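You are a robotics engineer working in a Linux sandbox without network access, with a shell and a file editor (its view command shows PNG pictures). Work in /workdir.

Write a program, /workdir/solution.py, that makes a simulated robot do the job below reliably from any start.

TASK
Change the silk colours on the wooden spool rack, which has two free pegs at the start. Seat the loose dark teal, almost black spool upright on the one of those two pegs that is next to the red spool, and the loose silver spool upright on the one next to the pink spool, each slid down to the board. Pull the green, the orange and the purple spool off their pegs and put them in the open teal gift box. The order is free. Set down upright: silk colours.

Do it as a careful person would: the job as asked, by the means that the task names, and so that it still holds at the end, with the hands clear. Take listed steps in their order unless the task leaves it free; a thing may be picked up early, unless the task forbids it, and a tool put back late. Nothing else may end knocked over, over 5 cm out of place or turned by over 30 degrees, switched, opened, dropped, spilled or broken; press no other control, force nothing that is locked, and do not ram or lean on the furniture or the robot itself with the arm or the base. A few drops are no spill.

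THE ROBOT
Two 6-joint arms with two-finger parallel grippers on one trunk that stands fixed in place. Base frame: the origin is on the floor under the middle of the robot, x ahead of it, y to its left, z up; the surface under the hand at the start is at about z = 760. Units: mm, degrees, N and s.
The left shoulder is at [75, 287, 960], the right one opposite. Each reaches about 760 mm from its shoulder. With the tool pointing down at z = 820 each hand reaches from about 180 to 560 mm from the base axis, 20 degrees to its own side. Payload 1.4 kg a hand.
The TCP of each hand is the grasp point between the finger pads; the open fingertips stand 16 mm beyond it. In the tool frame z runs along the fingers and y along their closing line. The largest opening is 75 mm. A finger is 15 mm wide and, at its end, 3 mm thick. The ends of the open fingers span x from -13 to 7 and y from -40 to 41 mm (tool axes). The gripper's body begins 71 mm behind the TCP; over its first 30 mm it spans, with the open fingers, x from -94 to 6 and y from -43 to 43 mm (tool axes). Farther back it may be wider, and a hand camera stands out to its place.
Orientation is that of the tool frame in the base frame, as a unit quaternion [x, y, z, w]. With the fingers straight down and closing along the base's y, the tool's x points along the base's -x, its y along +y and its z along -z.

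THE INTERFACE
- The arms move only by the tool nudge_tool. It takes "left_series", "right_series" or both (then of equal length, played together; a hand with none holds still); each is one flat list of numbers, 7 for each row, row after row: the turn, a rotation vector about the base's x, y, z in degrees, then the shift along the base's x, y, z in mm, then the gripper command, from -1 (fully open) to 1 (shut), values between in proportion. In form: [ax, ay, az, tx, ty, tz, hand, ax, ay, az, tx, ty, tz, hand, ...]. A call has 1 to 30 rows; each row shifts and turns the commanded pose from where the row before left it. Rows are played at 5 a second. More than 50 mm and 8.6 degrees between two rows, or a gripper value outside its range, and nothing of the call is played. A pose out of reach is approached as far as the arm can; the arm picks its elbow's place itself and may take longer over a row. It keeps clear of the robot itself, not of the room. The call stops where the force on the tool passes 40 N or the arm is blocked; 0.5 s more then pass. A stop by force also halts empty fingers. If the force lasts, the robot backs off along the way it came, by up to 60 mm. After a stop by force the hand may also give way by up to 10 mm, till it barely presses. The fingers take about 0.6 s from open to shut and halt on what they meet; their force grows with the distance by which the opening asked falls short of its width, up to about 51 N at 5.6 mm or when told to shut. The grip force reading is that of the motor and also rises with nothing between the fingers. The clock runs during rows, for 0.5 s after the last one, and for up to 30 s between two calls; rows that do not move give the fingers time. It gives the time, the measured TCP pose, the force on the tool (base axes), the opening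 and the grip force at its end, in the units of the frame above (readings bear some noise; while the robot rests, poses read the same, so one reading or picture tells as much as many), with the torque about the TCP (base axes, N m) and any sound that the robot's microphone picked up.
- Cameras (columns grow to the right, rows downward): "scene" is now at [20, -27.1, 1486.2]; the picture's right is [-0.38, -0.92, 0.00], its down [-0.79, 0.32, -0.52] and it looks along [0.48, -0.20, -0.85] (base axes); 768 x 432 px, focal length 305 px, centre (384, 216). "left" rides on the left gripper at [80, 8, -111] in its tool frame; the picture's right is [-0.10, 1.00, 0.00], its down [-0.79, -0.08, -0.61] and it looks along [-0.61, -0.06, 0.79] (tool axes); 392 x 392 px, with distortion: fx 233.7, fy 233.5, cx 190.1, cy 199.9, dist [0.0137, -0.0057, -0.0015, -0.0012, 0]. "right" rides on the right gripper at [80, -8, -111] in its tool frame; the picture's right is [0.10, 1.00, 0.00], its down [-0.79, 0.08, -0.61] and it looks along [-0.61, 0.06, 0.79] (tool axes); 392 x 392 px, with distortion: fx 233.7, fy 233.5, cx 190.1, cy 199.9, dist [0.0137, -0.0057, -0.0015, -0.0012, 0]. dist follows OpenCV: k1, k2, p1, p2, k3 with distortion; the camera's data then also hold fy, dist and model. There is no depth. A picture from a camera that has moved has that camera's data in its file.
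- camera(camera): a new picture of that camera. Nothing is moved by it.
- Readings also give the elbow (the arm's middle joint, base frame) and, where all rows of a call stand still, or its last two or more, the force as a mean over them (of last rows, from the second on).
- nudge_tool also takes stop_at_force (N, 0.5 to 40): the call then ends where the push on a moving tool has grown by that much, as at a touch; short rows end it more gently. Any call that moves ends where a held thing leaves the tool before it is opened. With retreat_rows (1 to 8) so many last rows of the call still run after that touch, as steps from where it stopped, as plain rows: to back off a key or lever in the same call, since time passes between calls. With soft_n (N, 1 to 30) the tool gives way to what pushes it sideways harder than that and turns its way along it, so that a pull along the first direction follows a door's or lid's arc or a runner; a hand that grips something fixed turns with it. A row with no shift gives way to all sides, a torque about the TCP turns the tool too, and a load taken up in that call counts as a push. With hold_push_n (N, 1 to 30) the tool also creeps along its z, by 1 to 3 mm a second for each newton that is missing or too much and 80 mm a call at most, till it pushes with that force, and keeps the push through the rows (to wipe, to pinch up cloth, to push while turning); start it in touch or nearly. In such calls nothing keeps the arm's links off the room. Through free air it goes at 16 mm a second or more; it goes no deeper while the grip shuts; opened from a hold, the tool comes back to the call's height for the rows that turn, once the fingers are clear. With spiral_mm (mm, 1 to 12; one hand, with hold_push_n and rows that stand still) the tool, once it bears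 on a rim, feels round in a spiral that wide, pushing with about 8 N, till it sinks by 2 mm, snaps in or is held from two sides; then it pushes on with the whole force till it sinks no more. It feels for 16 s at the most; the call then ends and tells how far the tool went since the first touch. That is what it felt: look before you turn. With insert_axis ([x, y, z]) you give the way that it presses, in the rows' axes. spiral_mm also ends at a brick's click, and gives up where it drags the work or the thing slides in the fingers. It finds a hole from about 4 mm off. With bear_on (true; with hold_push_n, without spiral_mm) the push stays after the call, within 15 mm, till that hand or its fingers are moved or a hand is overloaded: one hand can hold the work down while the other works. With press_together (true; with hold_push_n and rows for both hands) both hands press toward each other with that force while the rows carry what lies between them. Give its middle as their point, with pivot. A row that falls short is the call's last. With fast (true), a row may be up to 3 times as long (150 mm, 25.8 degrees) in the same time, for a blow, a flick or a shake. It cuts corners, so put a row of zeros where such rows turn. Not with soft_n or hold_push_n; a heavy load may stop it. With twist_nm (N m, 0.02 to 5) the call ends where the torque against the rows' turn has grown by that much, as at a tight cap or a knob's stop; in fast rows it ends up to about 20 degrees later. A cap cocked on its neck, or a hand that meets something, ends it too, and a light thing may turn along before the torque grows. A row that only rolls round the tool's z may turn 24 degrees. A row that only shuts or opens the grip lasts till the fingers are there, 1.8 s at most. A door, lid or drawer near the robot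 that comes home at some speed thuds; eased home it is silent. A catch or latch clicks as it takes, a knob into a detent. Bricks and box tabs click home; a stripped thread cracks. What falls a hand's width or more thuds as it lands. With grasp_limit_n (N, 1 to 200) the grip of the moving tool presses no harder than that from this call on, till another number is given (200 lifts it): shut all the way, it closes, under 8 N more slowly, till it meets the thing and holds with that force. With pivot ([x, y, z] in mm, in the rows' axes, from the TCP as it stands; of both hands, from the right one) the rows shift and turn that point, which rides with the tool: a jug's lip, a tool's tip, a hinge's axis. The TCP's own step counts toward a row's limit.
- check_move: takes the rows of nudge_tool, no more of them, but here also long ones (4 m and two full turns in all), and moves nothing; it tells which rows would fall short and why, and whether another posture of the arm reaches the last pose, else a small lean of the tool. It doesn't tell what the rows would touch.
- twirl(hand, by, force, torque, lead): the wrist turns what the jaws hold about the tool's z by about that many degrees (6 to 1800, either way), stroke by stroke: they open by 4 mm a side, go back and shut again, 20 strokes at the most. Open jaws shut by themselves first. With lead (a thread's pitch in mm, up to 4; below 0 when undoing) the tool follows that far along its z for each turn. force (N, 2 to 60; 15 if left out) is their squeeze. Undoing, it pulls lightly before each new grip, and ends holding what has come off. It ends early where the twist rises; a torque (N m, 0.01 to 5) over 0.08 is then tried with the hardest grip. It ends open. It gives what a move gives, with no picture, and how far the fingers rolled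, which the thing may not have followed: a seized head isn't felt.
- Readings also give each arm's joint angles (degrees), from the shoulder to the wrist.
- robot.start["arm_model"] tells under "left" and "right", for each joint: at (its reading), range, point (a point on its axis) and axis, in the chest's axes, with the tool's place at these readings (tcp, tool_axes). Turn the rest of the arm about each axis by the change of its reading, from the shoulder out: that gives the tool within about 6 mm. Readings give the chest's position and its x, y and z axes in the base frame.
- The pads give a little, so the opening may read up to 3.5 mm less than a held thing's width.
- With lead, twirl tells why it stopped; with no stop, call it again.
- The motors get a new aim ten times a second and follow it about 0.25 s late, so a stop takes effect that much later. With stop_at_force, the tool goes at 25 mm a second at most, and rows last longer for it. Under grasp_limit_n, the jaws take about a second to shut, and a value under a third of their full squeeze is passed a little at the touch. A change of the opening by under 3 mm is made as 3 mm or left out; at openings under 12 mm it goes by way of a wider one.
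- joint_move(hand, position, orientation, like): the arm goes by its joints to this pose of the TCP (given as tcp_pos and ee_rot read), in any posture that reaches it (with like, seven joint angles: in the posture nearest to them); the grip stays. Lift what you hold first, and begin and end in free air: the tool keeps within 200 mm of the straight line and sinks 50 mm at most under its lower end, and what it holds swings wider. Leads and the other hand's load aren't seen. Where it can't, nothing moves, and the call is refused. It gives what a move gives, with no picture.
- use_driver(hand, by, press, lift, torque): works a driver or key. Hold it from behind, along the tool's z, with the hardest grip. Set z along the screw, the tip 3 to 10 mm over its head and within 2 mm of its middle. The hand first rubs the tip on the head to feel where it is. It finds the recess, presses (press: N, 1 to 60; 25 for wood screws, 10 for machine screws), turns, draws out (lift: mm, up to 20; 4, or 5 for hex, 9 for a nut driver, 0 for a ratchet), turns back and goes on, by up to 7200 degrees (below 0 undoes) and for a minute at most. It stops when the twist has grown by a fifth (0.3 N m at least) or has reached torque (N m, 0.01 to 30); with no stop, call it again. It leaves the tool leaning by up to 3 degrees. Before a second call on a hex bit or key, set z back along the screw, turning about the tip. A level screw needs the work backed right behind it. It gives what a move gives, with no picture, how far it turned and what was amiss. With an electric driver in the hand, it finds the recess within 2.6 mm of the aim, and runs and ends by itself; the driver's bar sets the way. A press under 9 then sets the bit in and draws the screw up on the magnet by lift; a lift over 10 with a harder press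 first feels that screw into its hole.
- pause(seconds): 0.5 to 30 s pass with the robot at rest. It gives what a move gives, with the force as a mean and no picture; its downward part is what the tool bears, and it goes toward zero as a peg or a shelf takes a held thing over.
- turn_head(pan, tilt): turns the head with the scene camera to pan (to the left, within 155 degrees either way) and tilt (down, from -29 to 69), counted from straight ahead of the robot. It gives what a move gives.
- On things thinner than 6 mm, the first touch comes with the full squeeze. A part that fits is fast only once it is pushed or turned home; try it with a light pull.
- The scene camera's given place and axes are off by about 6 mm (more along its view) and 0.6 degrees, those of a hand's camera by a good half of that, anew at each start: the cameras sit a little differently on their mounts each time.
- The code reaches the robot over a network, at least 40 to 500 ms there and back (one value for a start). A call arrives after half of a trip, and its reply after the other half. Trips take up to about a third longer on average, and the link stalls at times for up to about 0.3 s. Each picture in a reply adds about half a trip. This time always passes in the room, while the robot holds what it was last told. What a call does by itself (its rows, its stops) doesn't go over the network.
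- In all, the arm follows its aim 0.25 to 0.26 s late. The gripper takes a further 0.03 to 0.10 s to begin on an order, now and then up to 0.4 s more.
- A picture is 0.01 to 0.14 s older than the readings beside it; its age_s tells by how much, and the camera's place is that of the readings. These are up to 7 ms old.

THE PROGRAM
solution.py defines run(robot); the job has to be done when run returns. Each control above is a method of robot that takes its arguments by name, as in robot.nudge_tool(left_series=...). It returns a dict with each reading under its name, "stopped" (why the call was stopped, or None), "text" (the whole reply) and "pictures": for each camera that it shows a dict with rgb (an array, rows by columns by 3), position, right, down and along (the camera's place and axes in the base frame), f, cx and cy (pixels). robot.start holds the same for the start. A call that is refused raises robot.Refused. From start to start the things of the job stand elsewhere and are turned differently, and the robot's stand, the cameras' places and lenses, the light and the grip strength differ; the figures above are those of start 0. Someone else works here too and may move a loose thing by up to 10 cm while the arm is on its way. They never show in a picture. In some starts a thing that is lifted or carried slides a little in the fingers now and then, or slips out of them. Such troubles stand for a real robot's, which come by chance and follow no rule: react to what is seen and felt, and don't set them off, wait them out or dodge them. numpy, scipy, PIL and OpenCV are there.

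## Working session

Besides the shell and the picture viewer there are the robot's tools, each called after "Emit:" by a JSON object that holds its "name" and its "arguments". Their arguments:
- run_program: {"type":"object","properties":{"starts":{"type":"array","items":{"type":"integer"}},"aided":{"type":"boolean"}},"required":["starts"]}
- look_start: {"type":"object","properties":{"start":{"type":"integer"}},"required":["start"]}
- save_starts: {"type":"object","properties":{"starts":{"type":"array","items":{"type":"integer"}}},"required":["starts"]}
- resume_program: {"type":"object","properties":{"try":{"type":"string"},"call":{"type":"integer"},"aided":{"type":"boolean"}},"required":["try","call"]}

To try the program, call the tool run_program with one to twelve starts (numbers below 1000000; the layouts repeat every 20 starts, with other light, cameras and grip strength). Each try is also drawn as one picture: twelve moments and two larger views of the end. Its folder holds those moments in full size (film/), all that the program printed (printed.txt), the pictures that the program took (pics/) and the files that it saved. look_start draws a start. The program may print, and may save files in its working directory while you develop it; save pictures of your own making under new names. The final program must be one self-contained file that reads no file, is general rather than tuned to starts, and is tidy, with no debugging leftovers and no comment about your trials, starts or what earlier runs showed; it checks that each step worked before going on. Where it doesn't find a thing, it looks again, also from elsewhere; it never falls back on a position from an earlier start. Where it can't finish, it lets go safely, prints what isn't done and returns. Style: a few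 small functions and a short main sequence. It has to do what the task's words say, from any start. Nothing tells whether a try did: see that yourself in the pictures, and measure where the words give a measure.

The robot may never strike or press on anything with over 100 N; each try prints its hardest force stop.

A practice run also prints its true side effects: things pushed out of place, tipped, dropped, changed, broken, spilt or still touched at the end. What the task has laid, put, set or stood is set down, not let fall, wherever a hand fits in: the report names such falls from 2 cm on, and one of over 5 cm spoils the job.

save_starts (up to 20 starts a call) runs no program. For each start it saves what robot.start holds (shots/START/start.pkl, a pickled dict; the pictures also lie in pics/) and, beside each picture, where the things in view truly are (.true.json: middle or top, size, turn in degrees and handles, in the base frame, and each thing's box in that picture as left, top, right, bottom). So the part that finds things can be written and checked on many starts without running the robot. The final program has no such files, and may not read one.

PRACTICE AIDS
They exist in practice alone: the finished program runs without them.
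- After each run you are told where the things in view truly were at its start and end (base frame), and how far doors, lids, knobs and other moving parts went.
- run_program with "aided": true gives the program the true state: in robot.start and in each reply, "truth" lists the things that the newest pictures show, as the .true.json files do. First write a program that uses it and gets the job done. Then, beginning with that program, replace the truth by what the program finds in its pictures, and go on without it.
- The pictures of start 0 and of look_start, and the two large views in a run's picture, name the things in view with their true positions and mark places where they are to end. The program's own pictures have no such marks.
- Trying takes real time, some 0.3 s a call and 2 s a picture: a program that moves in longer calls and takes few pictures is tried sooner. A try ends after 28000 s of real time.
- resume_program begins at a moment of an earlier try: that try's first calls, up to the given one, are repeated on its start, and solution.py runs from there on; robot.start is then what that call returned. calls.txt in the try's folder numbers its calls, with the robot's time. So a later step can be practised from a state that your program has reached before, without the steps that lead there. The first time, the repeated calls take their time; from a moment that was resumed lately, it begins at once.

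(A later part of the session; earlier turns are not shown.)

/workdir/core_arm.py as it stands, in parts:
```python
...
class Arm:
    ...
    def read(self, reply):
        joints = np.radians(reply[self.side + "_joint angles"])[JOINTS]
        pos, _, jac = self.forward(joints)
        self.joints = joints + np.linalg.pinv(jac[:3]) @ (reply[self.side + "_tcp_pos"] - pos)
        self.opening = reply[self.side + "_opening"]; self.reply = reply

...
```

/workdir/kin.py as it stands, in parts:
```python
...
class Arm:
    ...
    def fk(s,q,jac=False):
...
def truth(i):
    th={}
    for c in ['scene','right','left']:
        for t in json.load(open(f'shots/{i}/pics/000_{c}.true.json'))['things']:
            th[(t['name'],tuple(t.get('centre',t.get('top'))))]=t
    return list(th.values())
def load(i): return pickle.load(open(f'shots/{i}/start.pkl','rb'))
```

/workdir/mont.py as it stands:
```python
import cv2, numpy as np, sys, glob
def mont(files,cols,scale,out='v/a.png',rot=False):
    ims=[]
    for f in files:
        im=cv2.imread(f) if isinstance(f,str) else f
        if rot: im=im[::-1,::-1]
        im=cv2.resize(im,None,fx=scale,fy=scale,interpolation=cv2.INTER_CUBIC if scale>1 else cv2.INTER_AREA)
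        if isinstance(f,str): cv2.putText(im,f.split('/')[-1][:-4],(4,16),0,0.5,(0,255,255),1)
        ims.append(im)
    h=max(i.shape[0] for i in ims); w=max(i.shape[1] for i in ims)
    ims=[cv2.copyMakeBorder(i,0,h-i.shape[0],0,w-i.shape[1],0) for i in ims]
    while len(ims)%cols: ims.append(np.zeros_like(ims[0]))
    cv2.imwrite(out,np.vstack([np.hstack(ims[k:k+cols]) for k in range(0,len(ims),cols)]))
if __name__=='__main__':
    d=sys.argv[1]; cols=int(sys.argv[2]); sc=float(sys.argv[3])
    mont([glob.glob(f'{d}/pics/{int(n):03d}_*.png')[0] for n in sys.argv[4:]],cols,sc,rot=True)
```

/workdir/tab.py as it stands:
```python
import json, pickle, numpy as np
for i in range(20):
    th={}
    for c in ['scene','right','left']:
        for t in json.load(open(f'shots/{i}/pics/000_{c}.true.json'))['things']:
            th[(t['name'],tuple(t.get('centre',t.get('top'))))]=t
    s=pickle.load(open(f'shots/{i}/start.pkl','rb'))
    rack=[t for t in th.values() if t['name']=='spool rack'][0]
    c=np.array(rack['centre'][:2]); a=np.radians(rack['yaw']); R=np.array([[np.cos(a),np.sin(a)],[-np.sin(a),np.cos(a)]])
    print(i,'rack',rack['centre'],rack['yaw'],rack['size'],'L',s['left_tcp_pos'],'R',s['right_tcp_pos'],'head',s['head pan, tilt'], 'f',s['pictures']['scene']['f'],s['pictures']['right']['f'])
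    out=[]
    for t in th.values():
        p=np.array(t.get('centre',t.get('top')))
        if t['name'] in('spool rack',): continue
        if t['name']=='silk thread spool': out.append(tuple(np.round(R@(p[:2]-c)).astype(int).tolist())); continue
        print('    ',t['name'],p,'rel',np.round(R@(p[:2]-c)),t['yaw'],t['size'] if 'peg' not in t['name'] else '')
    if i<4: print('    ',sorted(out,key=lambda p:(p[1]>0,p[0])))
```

```bash
cd /workdir; cat t5.py; cat t6.py; cat solution.py | tail -30; python3 tab.py | head -40; ls runs/*; ls v
```

```text
import pickle,cv2,numpy as np
from vis0 import *
from kin import load
from mont import mont
np.set_printoptions(precision=2,suppress=True,linewidth=200)
cams=[]
def prep(pic,r,h):
    v=View(pic); Rt=Rot.from_quat(r[h+'_ee_rot']).as_matrix(); tcp=np.array(r[h+'_tcp_pos'])
    v.pos=(v.pos-tcp)@Rt; v.rot=Rt.T@v.rot; v.op=r[h+'_opening']; return v
for i in range(20):
    s=load(i)
    for h in('left','right'):
        vs=[prep(s['pictures'][h],s,h)]
        if i in(3,7):
            st,LOG=pickle.load(open(f'runs/003_start{i}/log.pkl','rb'))
            vs+=[prep(L['pic'],L['r'],h) for L in LOG if L['tag']=='fingers' and 'pic' in L and L['h']==h and L['r'][h+'_opening']>5]
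        for v in vs[1:]: v.pos,v.rot=vs[0].pos,vs[0].rot
        cams.append((i,h,vs))
print('given mounts sd',np.std([c[2][0].pos for c in cams[::2]],0),np.mean([c[2][0].pos for c in cams[::2]],0),np.mean([c[2][0].pos for c in cams[1::2]],0))
ZO=np.array([14,6,-15,-47.]); ZI=np.array([8,-2,-16.])
M0=np.array([7,7,7,7, 2.5,4,7.5,20, -13,-20,-30, 7,16]); M=M0.copy()
def pts(M,op):
    out=[]
    for sg in(-1,1):
        o=np.c_[M[:4],sg*(op/2+M[4:8]),ZO]; i=np.c_[M[8:11],sg*op/2+0*ZI,ZI]
        for a,b,n in[(o[0],o[1],5),(o[1],o[2],6),(o[2],o[3],12)]: out.append(segment(a,b,n)[:,:6])
        if op>40:
            for a,b,n in[(i[0],i[1],5),(i[1],i[2],6)]: out.append(segment(a,b,n)[:,:6])
        out.append(segment([M[11],sg*op/2,M[12]],[M[11],sg*(op/2+2),M[12]],2)[:,:6])
    return np.vstack(out)
def proj(v,x,P):
    q=(P-v.pos-x[:3])@turn(x[3:])@v.rot; return v.f*q[:,:2]/q[:,2:]+v.c
X=np.zeros((len(cams),6)); sig=np.array([2.5,2.5,2.5,.005,.005,.005])
rng=np.random.default_rng(0)
def score(v,Xs,P,T):
    uv=proj(v,np.zeros(6),P); tan=unit(proj(v,np.zeros(6),P+.1*T)-uv); s,g,nor=profile(v,uv,tan,20)
    q=(P[None]-v.pos-Xs[:,None])@v.rot; off=((v.f*q[...,:2]/q[...,2:]+v.c-uv)*nor).sum(-1)
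    k=np.clip(np.round((off-s[0])*2).astype(int),0,len(s)-1)
    return np.minimum(gaussian_filter1d(g,2,axis=1),.1)[np.arange(len(P)),k].mean(1)
for it,w in enumerate([5,4,3,3,2,2,2,1.5,1.5,1.5,1.5,1.5]):
    if it in(0,4):
        for j,(i,h,vs) in enumerate(cams):
            Xs=rng.normal(0,3,(3000,3)); sc=sum(score(v,Xs,*np.split(pts(M,v.op),2,1)) for v in vs); X[j]=np.r_[Xs[sc.argmax()],0,0,0]
    n=len(M)+X.size; H=np.zeros((n,n)); b=np.zeros(n); good=[]
    for j,(i,h,vs) in enumerate(cams):
        for v in vs:
            e=pts(M,v.op); uv=proj(v,X[j],e[:,:3]); tan=unit(proj(v,X[j],e[:,:3]+.1*e[:,3:])-uv); s,g,nor=profile(v,uv,tan,np.ceil(2*w))
            peak=np.zeros_like(g); peak[:,1:-1]=g[:,1:-1]*(g[:,1:-1]>=g[:,2:])*(g[:,1:-1]>g[:,:-2])
            sc=peak*np.exp(-.5*(s/w)**2); k=np.clip(sc.argmax(1),1,len(s)-2); ii=np.arange(len(k)); a,bb,c=g[ii,k-1],g[ii,k],g[ii,k+1]
            off=s[k]+np.clip(.25*(a-c)/(a-2*bb+c-1e-9),-.25,.25); wt=np.clip(sc[ii,k]/.08,0,1)**2/(1+(off/(.5*w))**2)/.6**2
            Jm=np.zeros((len(uv),n))
            for m in range(len(M)): Jm[:,m]=((proj(v,X[j],pts(M+.01*np.eye(len(M))[m],v.op)[:,:3])-uv)*nor).sum(1)/.01
            for m in range(6): Jm[:,len(M)+6*j+m]=((proj(v,X[j]+1e-4*np.eye(6)[m],e[:,:3])-uv)*nor).sum(1)/1e-4
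            H+=Jm.T@(Jm*wt[:,None]); b+=Jm.T@(wt*off); good.append((np.abs(off)<.7).mean()); v.res=dict(uv=uv,good=np.abs(off)<.7)
    S=np.r_[np.full(len(M),4.),np.tile(sig,len(cams))]; cur=np.r_[M-M0,X.ravel()]
    d=np.linalg.solve(H+np.diag(S**-2),b-cur/S**2); M=M+d[:len(M)]; X+=d[len(M):].reshape(-1,6)
print(M,np.mean(good),np.min(good)); print(X[::2].mean(0),X[1::2].mean(0),X.std(0)*[1,1,1,57,57,57]); print(X[[6,7,14,15,0,1]]*[1,1,1,57,57,57])
sd=np.sqrt(np.diag(np.linalg.inv(H[len(M):,len(M):]+np.diag(S[len(M):]**-2)))).reshape(-1,6); print(sd[[0,6]])

import numpy as np, time
from kin import tool
def fingers(w):
    z=np.arange(16,-72,-4.); T=np.interp(-z,[-16,-8,13,45,71],[2.5,4,7.5,21,25]); B=np.interp(-z,[-16,-10,0,14,71],[-4,-9,-18,-27,-60])
    P=[np.c_[6.5+f*(B-6.5),s*(w/2+k*T),z] for f in(0,.25,.5,.75,1) for k in(0,1) for s in(-1,1)]
    return np.vstack(P)
def tube(P,r,top): 
    a=np.hypot(P[...,0],P[...,1])-r; b=P[...,2]-top
    return np.where((a>0)&(b>0),np.hypot(a,b),np.maximum(a,b))
def plan(t,rel,azs,g=12,lift=0,far=99):
    ax=np.arange(-30,31,5.); pos=np.stack(np.meshgrid(ax,ax,indexing='ij'),-1).reshape(-1,2); n=len(pos); r=13.5
    W=[];G=[]
    off=np.stack(np.meshgrid(np.arange(-60,61,5.),np.arange(-60,61,5.),indexing='ij'),-1)
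    idx=((pos[:,None]-pos[None])/5+12).round().astype(int)
    for a in azs:
        P=(fingers(35)-[0,0,6])@tool(rel+a,t).T+[0,0,57-g+lift]
        Q=pos[:,None]+P[None,:,:2]; d=47-np.abs(Q).max(2); h=P[:,2]-70
        w=np.where(h>0,np.hypot(np.maximum(d,0),h),np.maximum(d,h)).min(1)
        W.append(np.where(pos@[np.cos(np.radians(rel)),np.sin(np.radians(rel))]>far,-9,np.minimum(w,47-np.abs(pos).max(1)-r)))
        gg=np.minimum(tube(P[None,None]-np.dstack([off,0*off[...,:1]])[:,:,None],r,54).min(2),np.hypot(off[...,0],off[...,1])-2*r)
        G.append(gg[idx[...,0],idx[...,1]])
    W=np.array(W,np.float32);G=np.array(G,np.float32); A=np.minimum(G,W[:,None,:])
    S=np.minimum(A[:,:,None,:],A[:,None,:,:]).max(0); S=np.minimum(S,np.minimum(A.max(0),W.max(0)[:,None])[:,:,None])
    k=np.unravel_index(S.argmax(),S.shape); return S.max(),pos[list(k)].tolist()
for azs in([0],[-12,0,12]):
  for t in(15,25,35,40,45,50,55):
    print(azs,t,[round(float(plan(t,rel,azs)[0]),1) for rel in(0,15,30,45)],plan(t,0,azs)[1],plan(t,45,azs)[1])
for t in(45,50,55): print('lift8',t,[round(float(plan(t,rel,[0],lift=8)[0]),1) for rel in(0,15,30,45)])
for t in(35,45): print('far15',t,[round(float(plan(t,rel,[0],far=15)[0]),1) for rel in(0,15,30,45)])
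            commands.append(aim + lag)
        self.play(commands + commands[-1:])

    def play(self, commands):
        poses = [self.forward(q)[:2] for q in [self.command] + commands]
        rows = [np.r_[np.degrees(turn_between(a[1], b[1])), b[0] - a[0], self.grip] for a, b in zip(poses, poses[1:])]
        for k in range(0, len(rows), 30):
            reply = self.robot.nudge_tool(**{self.side + "_series": np.ravel(rows[k:k + 30]).tolist()})
            self.read(reply)
        self.command = commands[-1]

import pickle
def run(robot):
    out=open('out.txt','w'); np.set_printoptions(precision=1,suppress=True,linewidth=200)
    L,R=Arm(robot,'left'),Arm(robot,'right'); d=np.radians
    R.move(np.array([200,-430,1000.]),leaning(d(-45),0)); L.move(np.array([200,430,1000.]),leaning(d(45),0))
    robot.turn_head(pan=0,tilt=56)
    r=robot.camera(camera='scene'); pickle.dump((robot.start,r),open('scene.pkl','wb'))
    if int(robot.start['right_tcp_pos'][0]*10)%4: return
    rng=np.random.default_rng(0)
    for a,p,rot in[(L,[600,-30,900],leaning(d(-31),d(45))),(R,[450,-100,900],leaning(d(27),d(10)))]:
        p=np.array(p,float)
        for K in(0,6):
            for k in range(3):
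                t=p+rng.uniform(-15,15,3); e=[]
                for j in range(4): a.move(t,rot,K=K); e.append(a.pose()[0]-t)
                print(a.side,K,'go',*e,file=out); e=[]
                for j in range(1,5): a.move(t-UP*10*j,rot,K=K,speed=5); e.append(a.pose()[0]-t+UP*10*j)
                print(a.side,K,'dn',*e,file=out); a.move(t,rot,K=K,speed=5); print('      up',a.pose()[0]-t,np.degrees(turn_between(a.pose()[1],rot)),file=out,flush=True)
        a.move(np.array([200,430*(1 if a is L else -1),1000.]),leaning(d(45)*(1 if a is L else -1),0))
0 rack [465.0, -157.0, 791.0] -135.0 [300.0, 125.0, 62.0] L [259.6, 82.4, 1024.7] R [277.3, -182.6, 1024.0] head [-22.4, 58.6] f 305.4 233.7
     spare silk spool [424. -12. 788.] rel [ -74. -132.] -22.0 [25.0, 25.0, 57.0]
     second front peg [494. -84. 774.] rel [-72. -31.] -135.0 
     spare silk spool [330. -61. 788.] rel [  28. -163.] 162.0 [26.0, 26.0, 57.0]
     fourth front peg [ 426. -152.  774.] rel [ 24. -31.] -135.0 
     gift box [623.  47. 796.] rel [-256.  -33.] -36.0 [98.0, 98.0, 73.0]
     glue cap [ 437. -297.  779.] rel [119.  79.] 49.0 [14.0, 14.0, 30.0]
     [(-25, -30), (74, -29), (119, -33), (-121, 32), (-69, 30), (-25, 32), (23, 30), (74, 31), (120, 31)]
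1 rack [465.0, -86.0, 791.0] -135.0 [300.0, 125.0, 62.0] L [264.6, 458.4, 1021.8] R [253.7, -103.3, 1024.3] head [12.9, 67.8] f 266.4 233.7
     spare silk spool [482.  89. 788.] rel [-136. -112.] -95.0 [25.0, 25.0, 57.0]
     second front peg [494. -13. 774.] rel [-72. -31.] -135.0 
     spare silk spool [349. -62. 788.] rel [ 65. -99.] 18.0 [26.0, 26.0, 57.0]
     fourth front peg [426. -81. 774.] rel [ 24. -31.] -135.0 
     gift box [520. 171. 796.] rel [-221. -143.] -46.0 [98.0, 98.0, 73.0]
     [(-120, -29), (-25, -29), (74, -29), (119, -33), (-120, 33), (-69, 30), (-25, 32), (23, 30), (74, 32), (120, 31)]
2 rack [465.0, -157.0, 791.0] -135.0 [300.0, 125.0, 62.0] L [281.1, 435.9, 1021.7] R [319.0, -231.4, 1023.8] head [7.3, 52.1] f 262.6 233.7
     spare silk spool [454.  44. 788.] rel [-134. -150.] 43.0 [25.0, 25.0, 57.0]
     second front peg [494. -84. 774.] rel [-72. -31.] -135.0 
     spare silk spool [371. -97. 788.] rel [  24. -109.] -128.0 [26.0, 26.0, 57.0]
     fourth front peg [ 426. -152.  774.] rel [ 24. -31.] -135.0 
     gift box [682. 104. 796.] rel [-338.  -31.] -84.0 [98.0, 98.0, 73.0]
     glue cap [ 437. -297.  779.] rel [119.  79.] 49.0 [14.0, 14.0, 30.0]
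     [(-25, -30), (74, -29), (119, -33), (-121, 32), (-69, 30), (-25, 32), (23, 30), (74, 31), (120, 31)]
3 rack [535.0, -86.0, 791.0] -135.0 [300.0, 125.0, 62.0] L [263.3, 457.8, 1022.6] R [257.1, -88.4, 1024.3] head [-9.9, 49.6] f 326.5 233.7
     spare silk spool [570. 117. 788.] rel [-168. -119.] 120.0 [25.0, 25.0, 57.0]
     second front peg [564. -13. 774.] rel [-72. -31.] -135.0 
     spare silk spool [453. -35. 788.] rel [ 22. -94.] -134.0 [26.0, 26.0, 57.0]
     fourth front peg [497. -81. 774.] rel [ 23. -30.] -135.0 
     gift box [707.  84. 796.] rel [-242.    1.] -125.0 [98.0, 98.0, 73.0]
     [(-120, -28), (-25, -28), (74, -29), (119, -33), (-121, 33), (-70, 30), (-25, 32), (23, 31), (74, 32), (120, 32)]
4 rack [535.0, -86.0, 791.0] -135.0 [300.0, 125.0, 62.0] L [249.7, 109.2, 1024.5] R [249.6, -112.7, 1024.1] head [9.1, 56.9] f 302.7 233.7
     spare silk spool [545.  55. 788.] rel [-107.  -93.] 69.0 [25.0, 25.0, 57.0]
     second front peg [564. -13. 774.] rel [-72. -31.] -135.0 
     spare silk spool [407. -37. 788.] rel [  56. -125.] -125.0 [26.0, 26.0, 57.0]
     fourth front peg [497. -81. 774.] rel [ 23. -30.] -135.0 
     gift box [643. 132. 796.] rel [-231.  -78.] 10.0 [98.0, 98.0, 73.0]
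     glue cap [ 508. -226.  779.] rel [118.  80.] 49.0 [14.0, 14.0, 30.0]
5 rack [465.0, -157.0, 791.0] -135.0 [300.0, 125.0, 62.0] L [305.3, 298.8, 1023.0] R [289.7, -162.3, 1023.9] head [-23.6, 56.2] f 298.1 233.7
     spare silk spool [471. -23. 788.] rel [-99. -91.] 54.0 [25.0, 25.0, 57.0]
     second front peg [494. -84. 774.] rel [-72. -31.] -135.0 
runs/002_start0:
calls.txt
film
film.png
log.pkl
pics
printed.txt
solution.py

runs/003_start3:
calls.txt
film
film.png
log.pkl
pics
printed.txt
solution.py

runs/003_start7:
calls.txt
film
film.png
log.pkl
pics
printed.txt
solution.py

runs/004_start3:
calls.txt
film
film.png
log.pkl
out.txt
pics
printed.txt
solution.py

runs/005_start17:
calls.txt
film
film.png
out.txt
pics
printed.txt
scene.pkl
solution.py
a.png
b.png
m0.png
m12.png
m16.png
m4.png
m8.pngException ignored on flushing sys.stdout:
BrokenPipeError: [Errno 32] Broken pipe
```

View /workdir/start0/pics/000_scene.png

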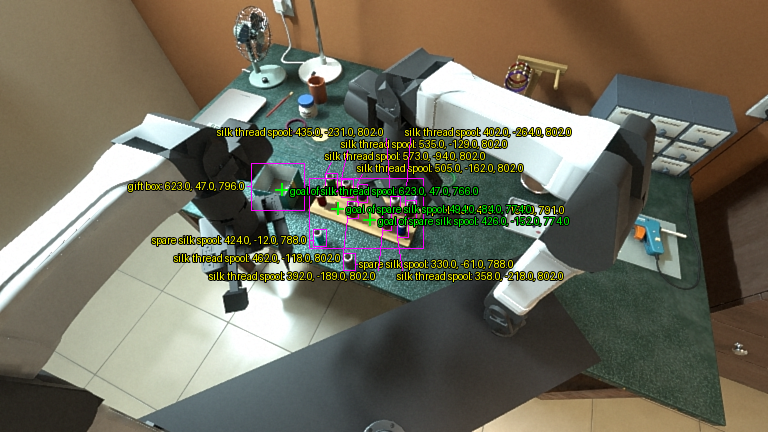

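```bash
cd /workdir; ls runs/005_start17/pics runs/004_start3/pics | tr '\n' ' '; python3 -c "
import pickle
st,LOG=pickle.load(open('runs/004_start3/log.pkl','rb'))
print([(i,L['tag'],L['h'],'pic' in L) for i,L in enumerate(LOG) if 'pic' in L])
print(st['truth'][:3] if isinstance(st['truth'],list) else list(st['truth'].keys()))
"; cat runs/004_start3/solution.py | head -80
```

```text
runs/004_start3/pics: 000_left.json 000_left.png 000_right.json 000_right.png 000_scene.json 000_scene.png 011_scene.json 011_scene.png 022_left.json 022_left.png 028_left.json 028_left.png 034_left.json 034_left.png 040_left.json 040_left.png 046_left.json 046_left.png 052_left.json 052_left.png 058_left.json 058_left.png 064_left.json 064_left.png 070_left.json 070_left.png 076_left.json 076_left.png 082_left.json 082_left.png 088_left.json 088_left.png 117_right.json 117_right.png 123_right.json 123_right.png 128_right.json 128_right.png 134_right.json 134_right.png 140_right.json 140_right.png 145_right.json 145_right.png 151_right.json 151_right.png 157_right.json 157_right.png 162_right.json 162_right.png 168_right.json 168_right.png 174_right.json 174_right.png 179_right.json 179_right.png  runs/005_start17/pics: 000_left.json 000_left.png 000_right.json 000_right.png 000_scene.json 000_scene.png 005_scene.json 005_scene.png [(2, 'scene', 'scene', True), (5, 'view', 'left', True), (7, 'view', 'left', True), (9, 'view', 'left', True), (11, 'view', 'left', True), (13, 'view', 'left', True), (15, 'view', 'left', True), (17, 'view', 'left', True), (19, 'view', 'left', True), (21, 'view', 'left', True), (23, 'view', 'left', True), (25, 'view', 'left', True), (27, 'view', 'left', True), (32, 'view', 'right', True), (34, 'view', 'right', True), (36, 'view', 'right', True), (38, 'view', 'right',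 True), (40, 'view', 'right', True), (42, 'view', 'right', True), (44, 'view', 'right', True), (46, 'view', 'right', True), (48, 'view', 'right', True), (50, 'view', 'right', True), (52, 'view', 'right', True), (54, 'view', 'right', True)]
[{'name': 'spare silk spool', 'centre': [570.0, 117.0, 788.0], 'size': [25.0, 25.0, 57.0], 'yaw': 120.0, 'tilt': 0, 'foot_top_z': [760.0, 817.0]}, {'name': 'second front peg', 'top': [564.0, -13.0, 774.0], 'size': [36.0, 36.0], 'yaw': -135.0}, {'name': 'spare silk spool', 'centre': [453.0, -35.0, 788.0], 'size': [26.0, 26.0, 57.0], 'yaw': -134.0, 'tilt': 0, 'foot_top_z': [760.0, 817.0]}]
import numpy as np, pickle
from scipy.spatial.transform import Rotation as Rot
LOG=[]; OUT=open('out.txt','w')
def tool(az,tilt,roll=0):
    return (Rot.from_euler('z',az,degrees=True)*Rot.from_euler('y',180-tilt,degrees=True)*Rot.from_euler('z',roll,degrees=True))
def run(robot):
    st=robot.start
    cmd={h:[np.array(st[h+'_tcp_pos']),Rot.from_quat(st[h+'_ee_rot']),-1] for h in('left','right')}
    base={'left':np.array([60,300]),'right':np.array([60,-300])}
    last=[st]
    def go(h,p,R,g=None,tag='',step=20,still=1,**kw):
        p=np.array(p,float); p0,R0,g0=cmd[h]; g=g0 if g is None else g
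        rv=(R*R0.inv()).as_rotvec(degrees=True); d=p-p0
        n=min(28,int(max(np.linalg.norm(rv)/4,np.linalg.norm(d)/step))+1)
        r=robot.nudge_tool(**{h+'_series':(list(rv/n)+list(d/n)+[g])*n+([0]*6+[g])*still},**kw)
        cmd[h]=[p,R,g]; tr=[np.round(np.array(r[h+'_tcp_pos'])-p,1).tolist()]
        short='reach' in r['text']
        for k in range(3):
            r=robot.pause(seconds=[.5,.5,1.5][k]); tr.append(np.round(np.array(r[h+'_tcp_pos'])-p,1).tolist())
        last[0]=r
        print(tag,h,p.round(0),tr,short,file=OUT,flush=True)
        LOG.append(dict(tag=tag,h=h,r=r,cmd=(p,R.as_matrix()))); return r
    def cam(c,tag=''):
        r=robot.camera(camera=c); LOG.append(dict(tag=tag,h=c,r=last[0],pic=r['pictures'][c],truth=r.get('truth'))); return r
    rack=np.array([t for t in st['truth'] if t['name']=='spool rack'][0]['centre'][:2])
    rng=np.random.default_rng(1)
    go('right',[230,-480,1000],tool(-45,0),tag='park'); go('left',[230,480,1000],tool(45,0),tag='park'); cam('scene','scene')
    for h in('left','right'):
        s=1 if h=='left' else -1
        go(h,[420,s*200,1000],tool(-s*15,30),tag='via')
        for k in range(12):
            p=np.r_[rack+rng.uniform(-90,10,2)+([0,90] if h=='left' else [-20,0]),rng.uniform(870,940)]
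            d=p[:2]-base[h]; az=np.degrees(np.arctan2(d[1],d[0])); t=max(0,(np.linalg.norm(d)-430)/4)+rng.uniform(0,15)
            go(h,p,tool(az+rng.uniform(-15,15),min(t,50)),tag='view'); cam(h,'view')
        p,R,_=cmd[h]
        for d in([0,0,0],[0,0,10],[0,10,0]):
            r=robot.joint_move(hand=h,position=list(p+d),orientation=list(R.as_quat()),like=last[0][h+'_joint angles']); r2=robot.pause(seconds=1)
            print('jm',np.array(r[h+'_tcp_pos'])-p-d,np.array(r2[h+'_tcp_pos'])-p-d,r['clock'],file=OUT,flush=True); cmd[h][0]=p+d
        go(h,[420,s*200,1000],tool(-s*15,30),tag='via')
        go(h,[230,s*480,1000],tool(s*45,0),tag='park')
    pickle.dump((st,LOG),open('log.pkl','wb'))
```

```bash
cd /workdir; python3 -c "
import cv2,glob
f=sorted(glob.glob('runs/005_start17/pics/*scene*.png'))[-1]
im=cv2.imread(f); cv2.imwrite('v/a.png',cv2.resize(im,None,fx=1.6,fy=1.6,interpolation=cv2.INTER_CUBIC))"
```

```text
(no output)
```

View /workdir/v/a.png

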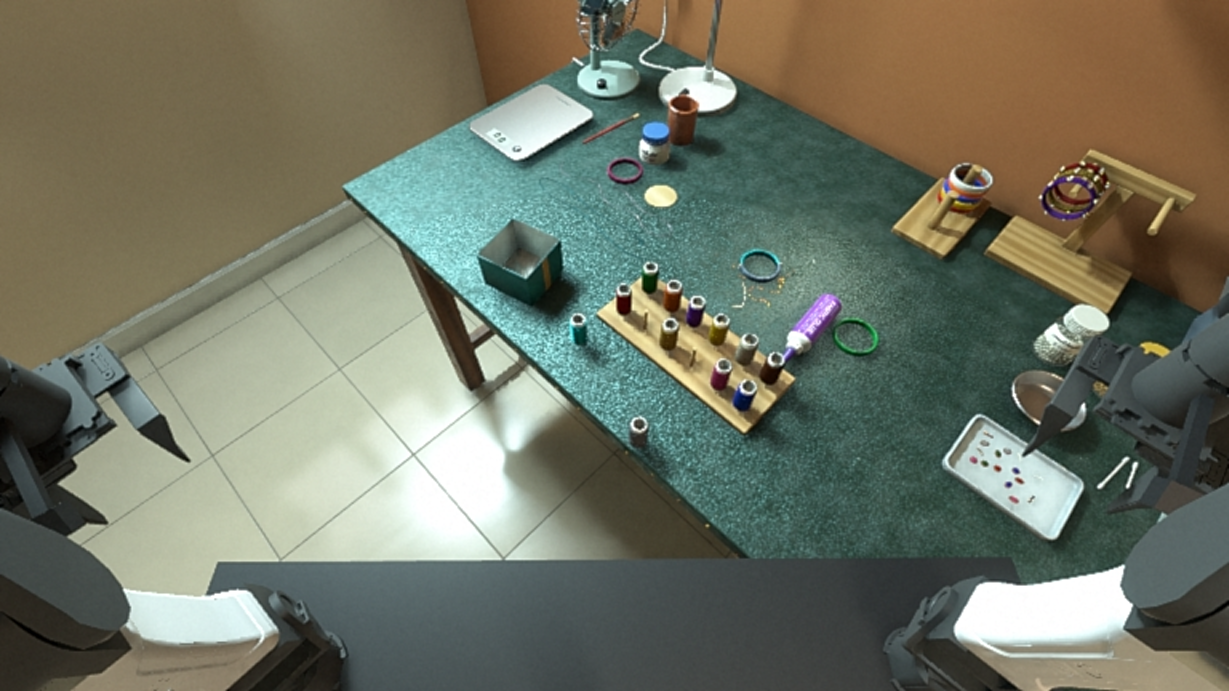

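```bash
cd /workdir; cat > t9.py <<'E'
from kin import *
st=load(0); print(st['arm_model']['left']['range'])
L=np.array([60,300.]);R=np.array([60,-300.])
tn=lambda p,b: int(np.interp(np.linalg.norm(p-b),[484,547,612,673,723,745],[0,15,30,45,60,70]))
for i in range(20):
    th=truth(i); rk=[t for t in th if t['name']=='spool rack'][0]; c=np.array(rk['centre'][:2]); Y=Rot.from_euler('z',rk['yaw'],degrees=True).as_matrix()[:2,:2]
    bx=[t for t in th if t['name']=='gift box']
    S=[c+Y@[x,31] for x in(-120,-72,-24)]
    sp=[np.round((np.array(t['centre'][:2])-c)@Y).astype(int).tolist() for t in th if t['name']=='spare silk spool']
    s=''
    if bx:
        b=np.array(bx[0]['centre'][:2]); d=b-L; rel=(bx[0]['yaw']-np.degrees(np.arctan2(d[1],d[0]))+45)%90-45
        s=f"box d{np.linalg.norm(d):.0f} t{tn(b,L)} R{np.linalg.norm(b-R):.0f} rel{rel:.0f} {np.round((b-c)@Y)}"
    print(i,c.astype(int),'L',[tn(p,L) for p in S],'R',[tn(p,R) for p in S],s,sp)
E
python3 t9.py
```

```text
[[-148.0, 173.0], [-88.0, 118.0], [0.0, 0.0], [2.0, 175.0], [-88.0, 88.0], [2.0, 178.0], [-118.0, 118.0]]
0 [ 465 -157] L [38, 37, 37] R [16, 5, 0] box d617 t31 R661 rel-12 [-256.  -33.] [[-74, -132], [28, -163]]
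1 [465 -86] L [28, 26, 25] R [23, 12, 1] box d478 t0 R658 rel-30 [-221. -143.] [[-136, -112], [65, -99]]
2 [ 465 -157] L [38, 37, 37] R [16, 5, 0] box d652 t39 R742 rel23 [-338.  -31.] [[-134, -150], [24, -109]]
3 [535 -86] L [43, 40, 38] R [37, 27, 16] box d682 t47 R752 rel-17 [-242.    1.] [[-168, -119], [22, -94]]
4 [535 -86] L [43, 40, 38] R [37, 27, 16] box d607 t28 R726 rel26 [-231.  -78.] [[-107, -93], [56, -125]]
5 [ 465 -157] L [38, 37, 37] R [16, 5, 0] box d535 t12 R651 rel-28 [-261. -124.] [[-99, -91], [16, -113]]
6 [ 500 -122] L [40, 38, 37] R [26, 16, 5] box d556 t17 R704 rel-45 [-265. -128.] [[-47, -103], [58, -122]]
7 [ 535 -157] L [53, 51, 50] R [31, 21, 11] box d655 t40 R735 rel0 [-280.  -74.] [[-124, -178], [35, -102]]
8 [465 -86] L [28, 26, 25] R [23, 12, 1] box d581 t22 R740 rel-23 [-299.  -70.] [[-60, -144], [31, -151]]
9 [ 571 -122] L [57, 54, 51] R [42, 31, 21] box d615 t30 R742 rel42 [-247. -129.] [[-105, -93], [36, -124]]
10 [ 535 -157] L [53, 51, 50] R [31, 21, 11] box d701 t53 R744 rel-25 [-276.  -20.] [[-150, -126], [51, -123]]
11 [ 465 -157] L [38, 37, 37] R [16, 5, 0] box d556 t17 R622 rel-25 [-227.  -87.] [[-66, -147], [86, -97]]
12 [ 571 -122] L [57, 54, 51] R [42, 31, 21] box d735 t65 R756 rel-18 [-226.   16.] [[-104, -159], [100, -115]]
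13 [535 -86] L [43, 40, 38] R [37, 27, 16] box d559 t17 R718 rel-20 [-228. -132.] [[-67, -159], [97, -118]]
14 [500 -51] L [31, 28, 26] R [34, 23, 12] box d611 t29 R754 rel6 [-261.  -42.] [[-69, -149], [90, -129]]
15 [465 -86] L [28, 26, 25] R [23, 12, 1] box d605 t28 R720 rel-34 [-274.  -27.] [[-98, -128], [38, -177]]
16 [ 500 -122] L [40, 38, 37] R [26, 16, 5] box d599 t27 R727 rel24 [-284.  -88.] [[-129, -108], [57, -148]]
17 [ 500 -122] L [40, 38, 37] R [26, 16, 5] box d609 t29 R744 rel-17 [-301.  -87.] [[-137, -112], [47, -173]]
18 [535 -86] L [43, 40, 38] R [37, 27, 16] box d583 t23 R761 rel5 [-272. -132.] [[-163, -135], [91, -100]]
19 [ 500 -122] L [40, 38, 37] R [26, 16, 5] box d690 t50 R765 rel-2 [-305.    4.] [[-45, -95], [29, -162]]
```

```bash
cd /workdir; python3 mont.py runs/004_start3 4 1 22 40 70 88 117 140 157 179; cat > t10.py <<'E'
import re
src=open('t5.py').read()
exec(src)
E
timeout 250 python3 t10.py
```

```text
given mounts sd [0.28 0.29 0.18] [  80.43    7.9  -110.74] [  80.27   -7.69 -111.38]
[  6.09   6.08   6.59   6.35   2.28   3.89   7.29  21.01  -9.22 -18.13 -26.75   5.15  14.29] 0.9478632478632479 0.8611111111111112
[ 0.15  0.83 -3.03 -0.   -0.   -0.  ] [-0.23  0.48 -0.94 -0.   -0.   -0.  ] [2.79 2.38 3.19 0.19 0.21 0.16]
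[[-2.87  3.13 -4.51  0.19 -0.09 -0.31]
 [-2.24  2.73 -3.44 -0.33  0.14 -0.15]
 [-0.05  0.48 -5.5   0.06  0.02 -0.47]
 [-1.58  0.45  3.45  0.09 -0.43 -0.2 ]
 [ 1.54 -1.49 -4.94 -0.18 -0.48  0.22]
 [ 1.11 -2.88 -5.78 -0.14 -0.44  0.11]]
[[0.34 0.68 0.41 0.   0.   0.  ]
 [0.18 0.28 0.22 0.   0.   0.  ]]
```

View /workdir/v/a.png

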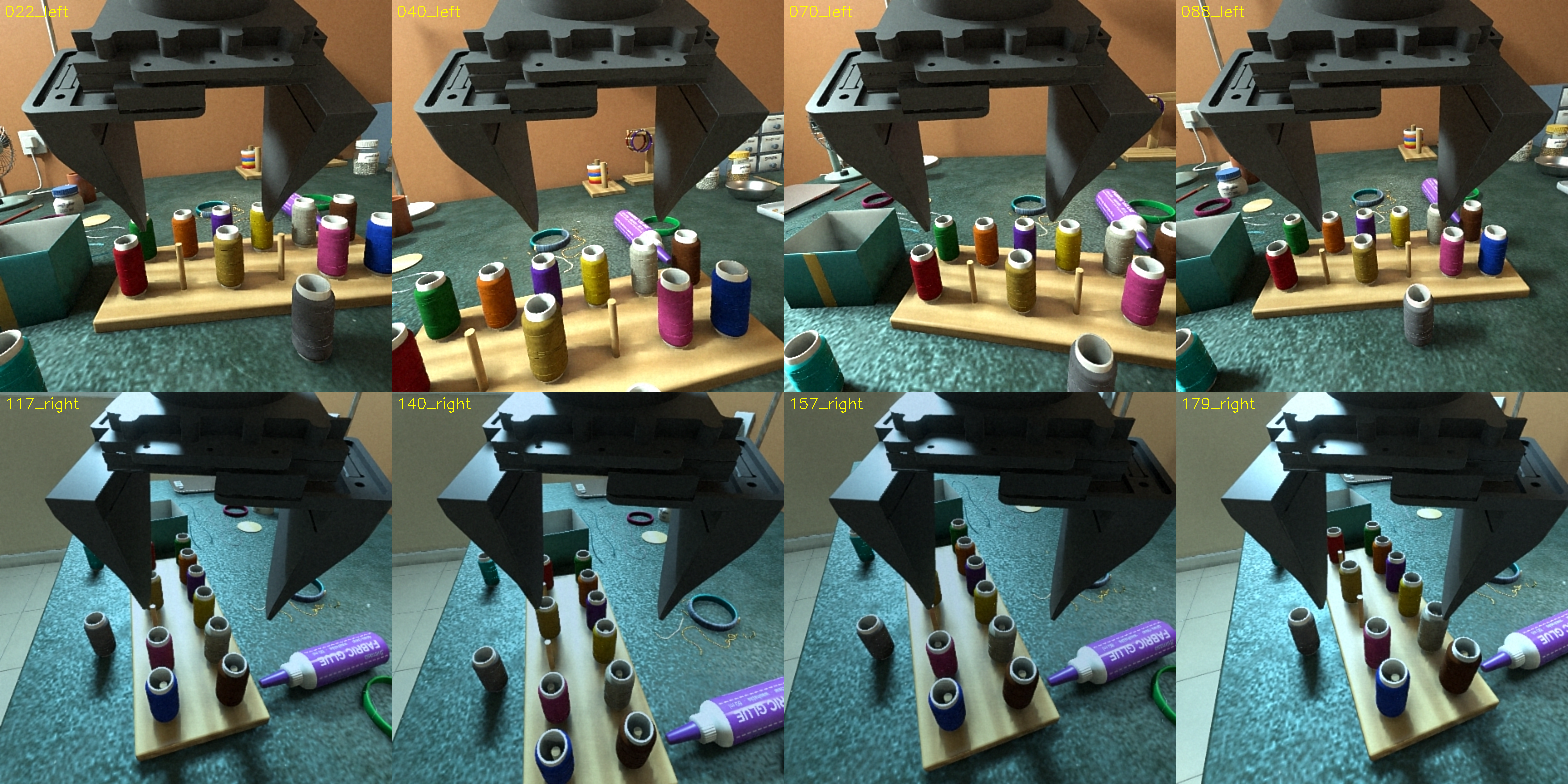

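```bash
cd /workdir; cat > t9.py <<'E'
from kin import *
np.set_printoptions(precision=1,suppress=True,linewidth=200)
st=load(0); A=Arm(st,'left')
for e in(2,10,15,20,24,28,32,40,50):
    q=A.q0.copy(); q[2]=np.radians(e); p,R,Jm,P=A.fk(q,True); ax=Jm[3:,1]; d=P[3]-P[1]; d-=ax*(d@ax); print(e,round(np.linalg.norm(d),1),end='; ')
p,R,Jm,P=A.fk(A.q0,True); print(); print((P-p)@R); print(Jm[3:].T@R)
E
python3 t9.py; grep -n "reach" runs/00[2-5]*/calls.txt | head -5; head -c 600 runs/005_start17/calls.txt
```

```text
2 513.5; 10 516.0; 15 516.2; 20 515.5; 24 514.2; 28 512.3; 32 509.7; 40 502.8; 50 490.7; 
[[ 200.   218.2  103.4]
 [ 185.1  204.5   62.6]
 [ 142.2  164.  -194.7]
 [ -43.6   -0.5 -240.3]
 [ -73.6  -26.1 -166.3]
 [ -44.     0.  -131. ]]
[[ 0.   0.   1. ]
 [-0.7  0.7 -0. ]
 [-0.7  0.7 -0. ]
 [-0.7  0.7 -0. ]
 [-0.7 -0.7 -0. ]
 [ 0.   0.  -1. ]]
1 4.8 s nudge_tool
2 8.6 s nudge_tool
3 9.7 s turn_head
4 9.7 s camera
5 16.6 s nudge_tool
6 19.7 s nudge_tool
7 20.9 s nudge_tool
8 21.9 s nudge_tool
9 22.8 s nudge_tool
10 24.2 s nudge_tool
11 25.7 s nudge_tool
12 27.3 s nudge_tool
13 28.9 s nudge_tool
14 32.0 s nudge_tool
15 33.6 s nudge_tool
16 34.6 s nudge_tool
17 35.5 s nudge_tool
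18 36.5 s nudge_tool
19 38.0 s nudge_tool
20 40.0 s nudge_tool
21 41.6 s nudge_tool
22 42.9 s nudge_tool
23 45.9 s nudge_tool
24 47.1 s nudge_tool
25 48.2 s nudge_tool
26 49.2 s nudge_tool
27 50.2 s nudge_tool
28 51.5 s nudge_tool
29 53.1 s nudge_tool
30 54.6 s
```

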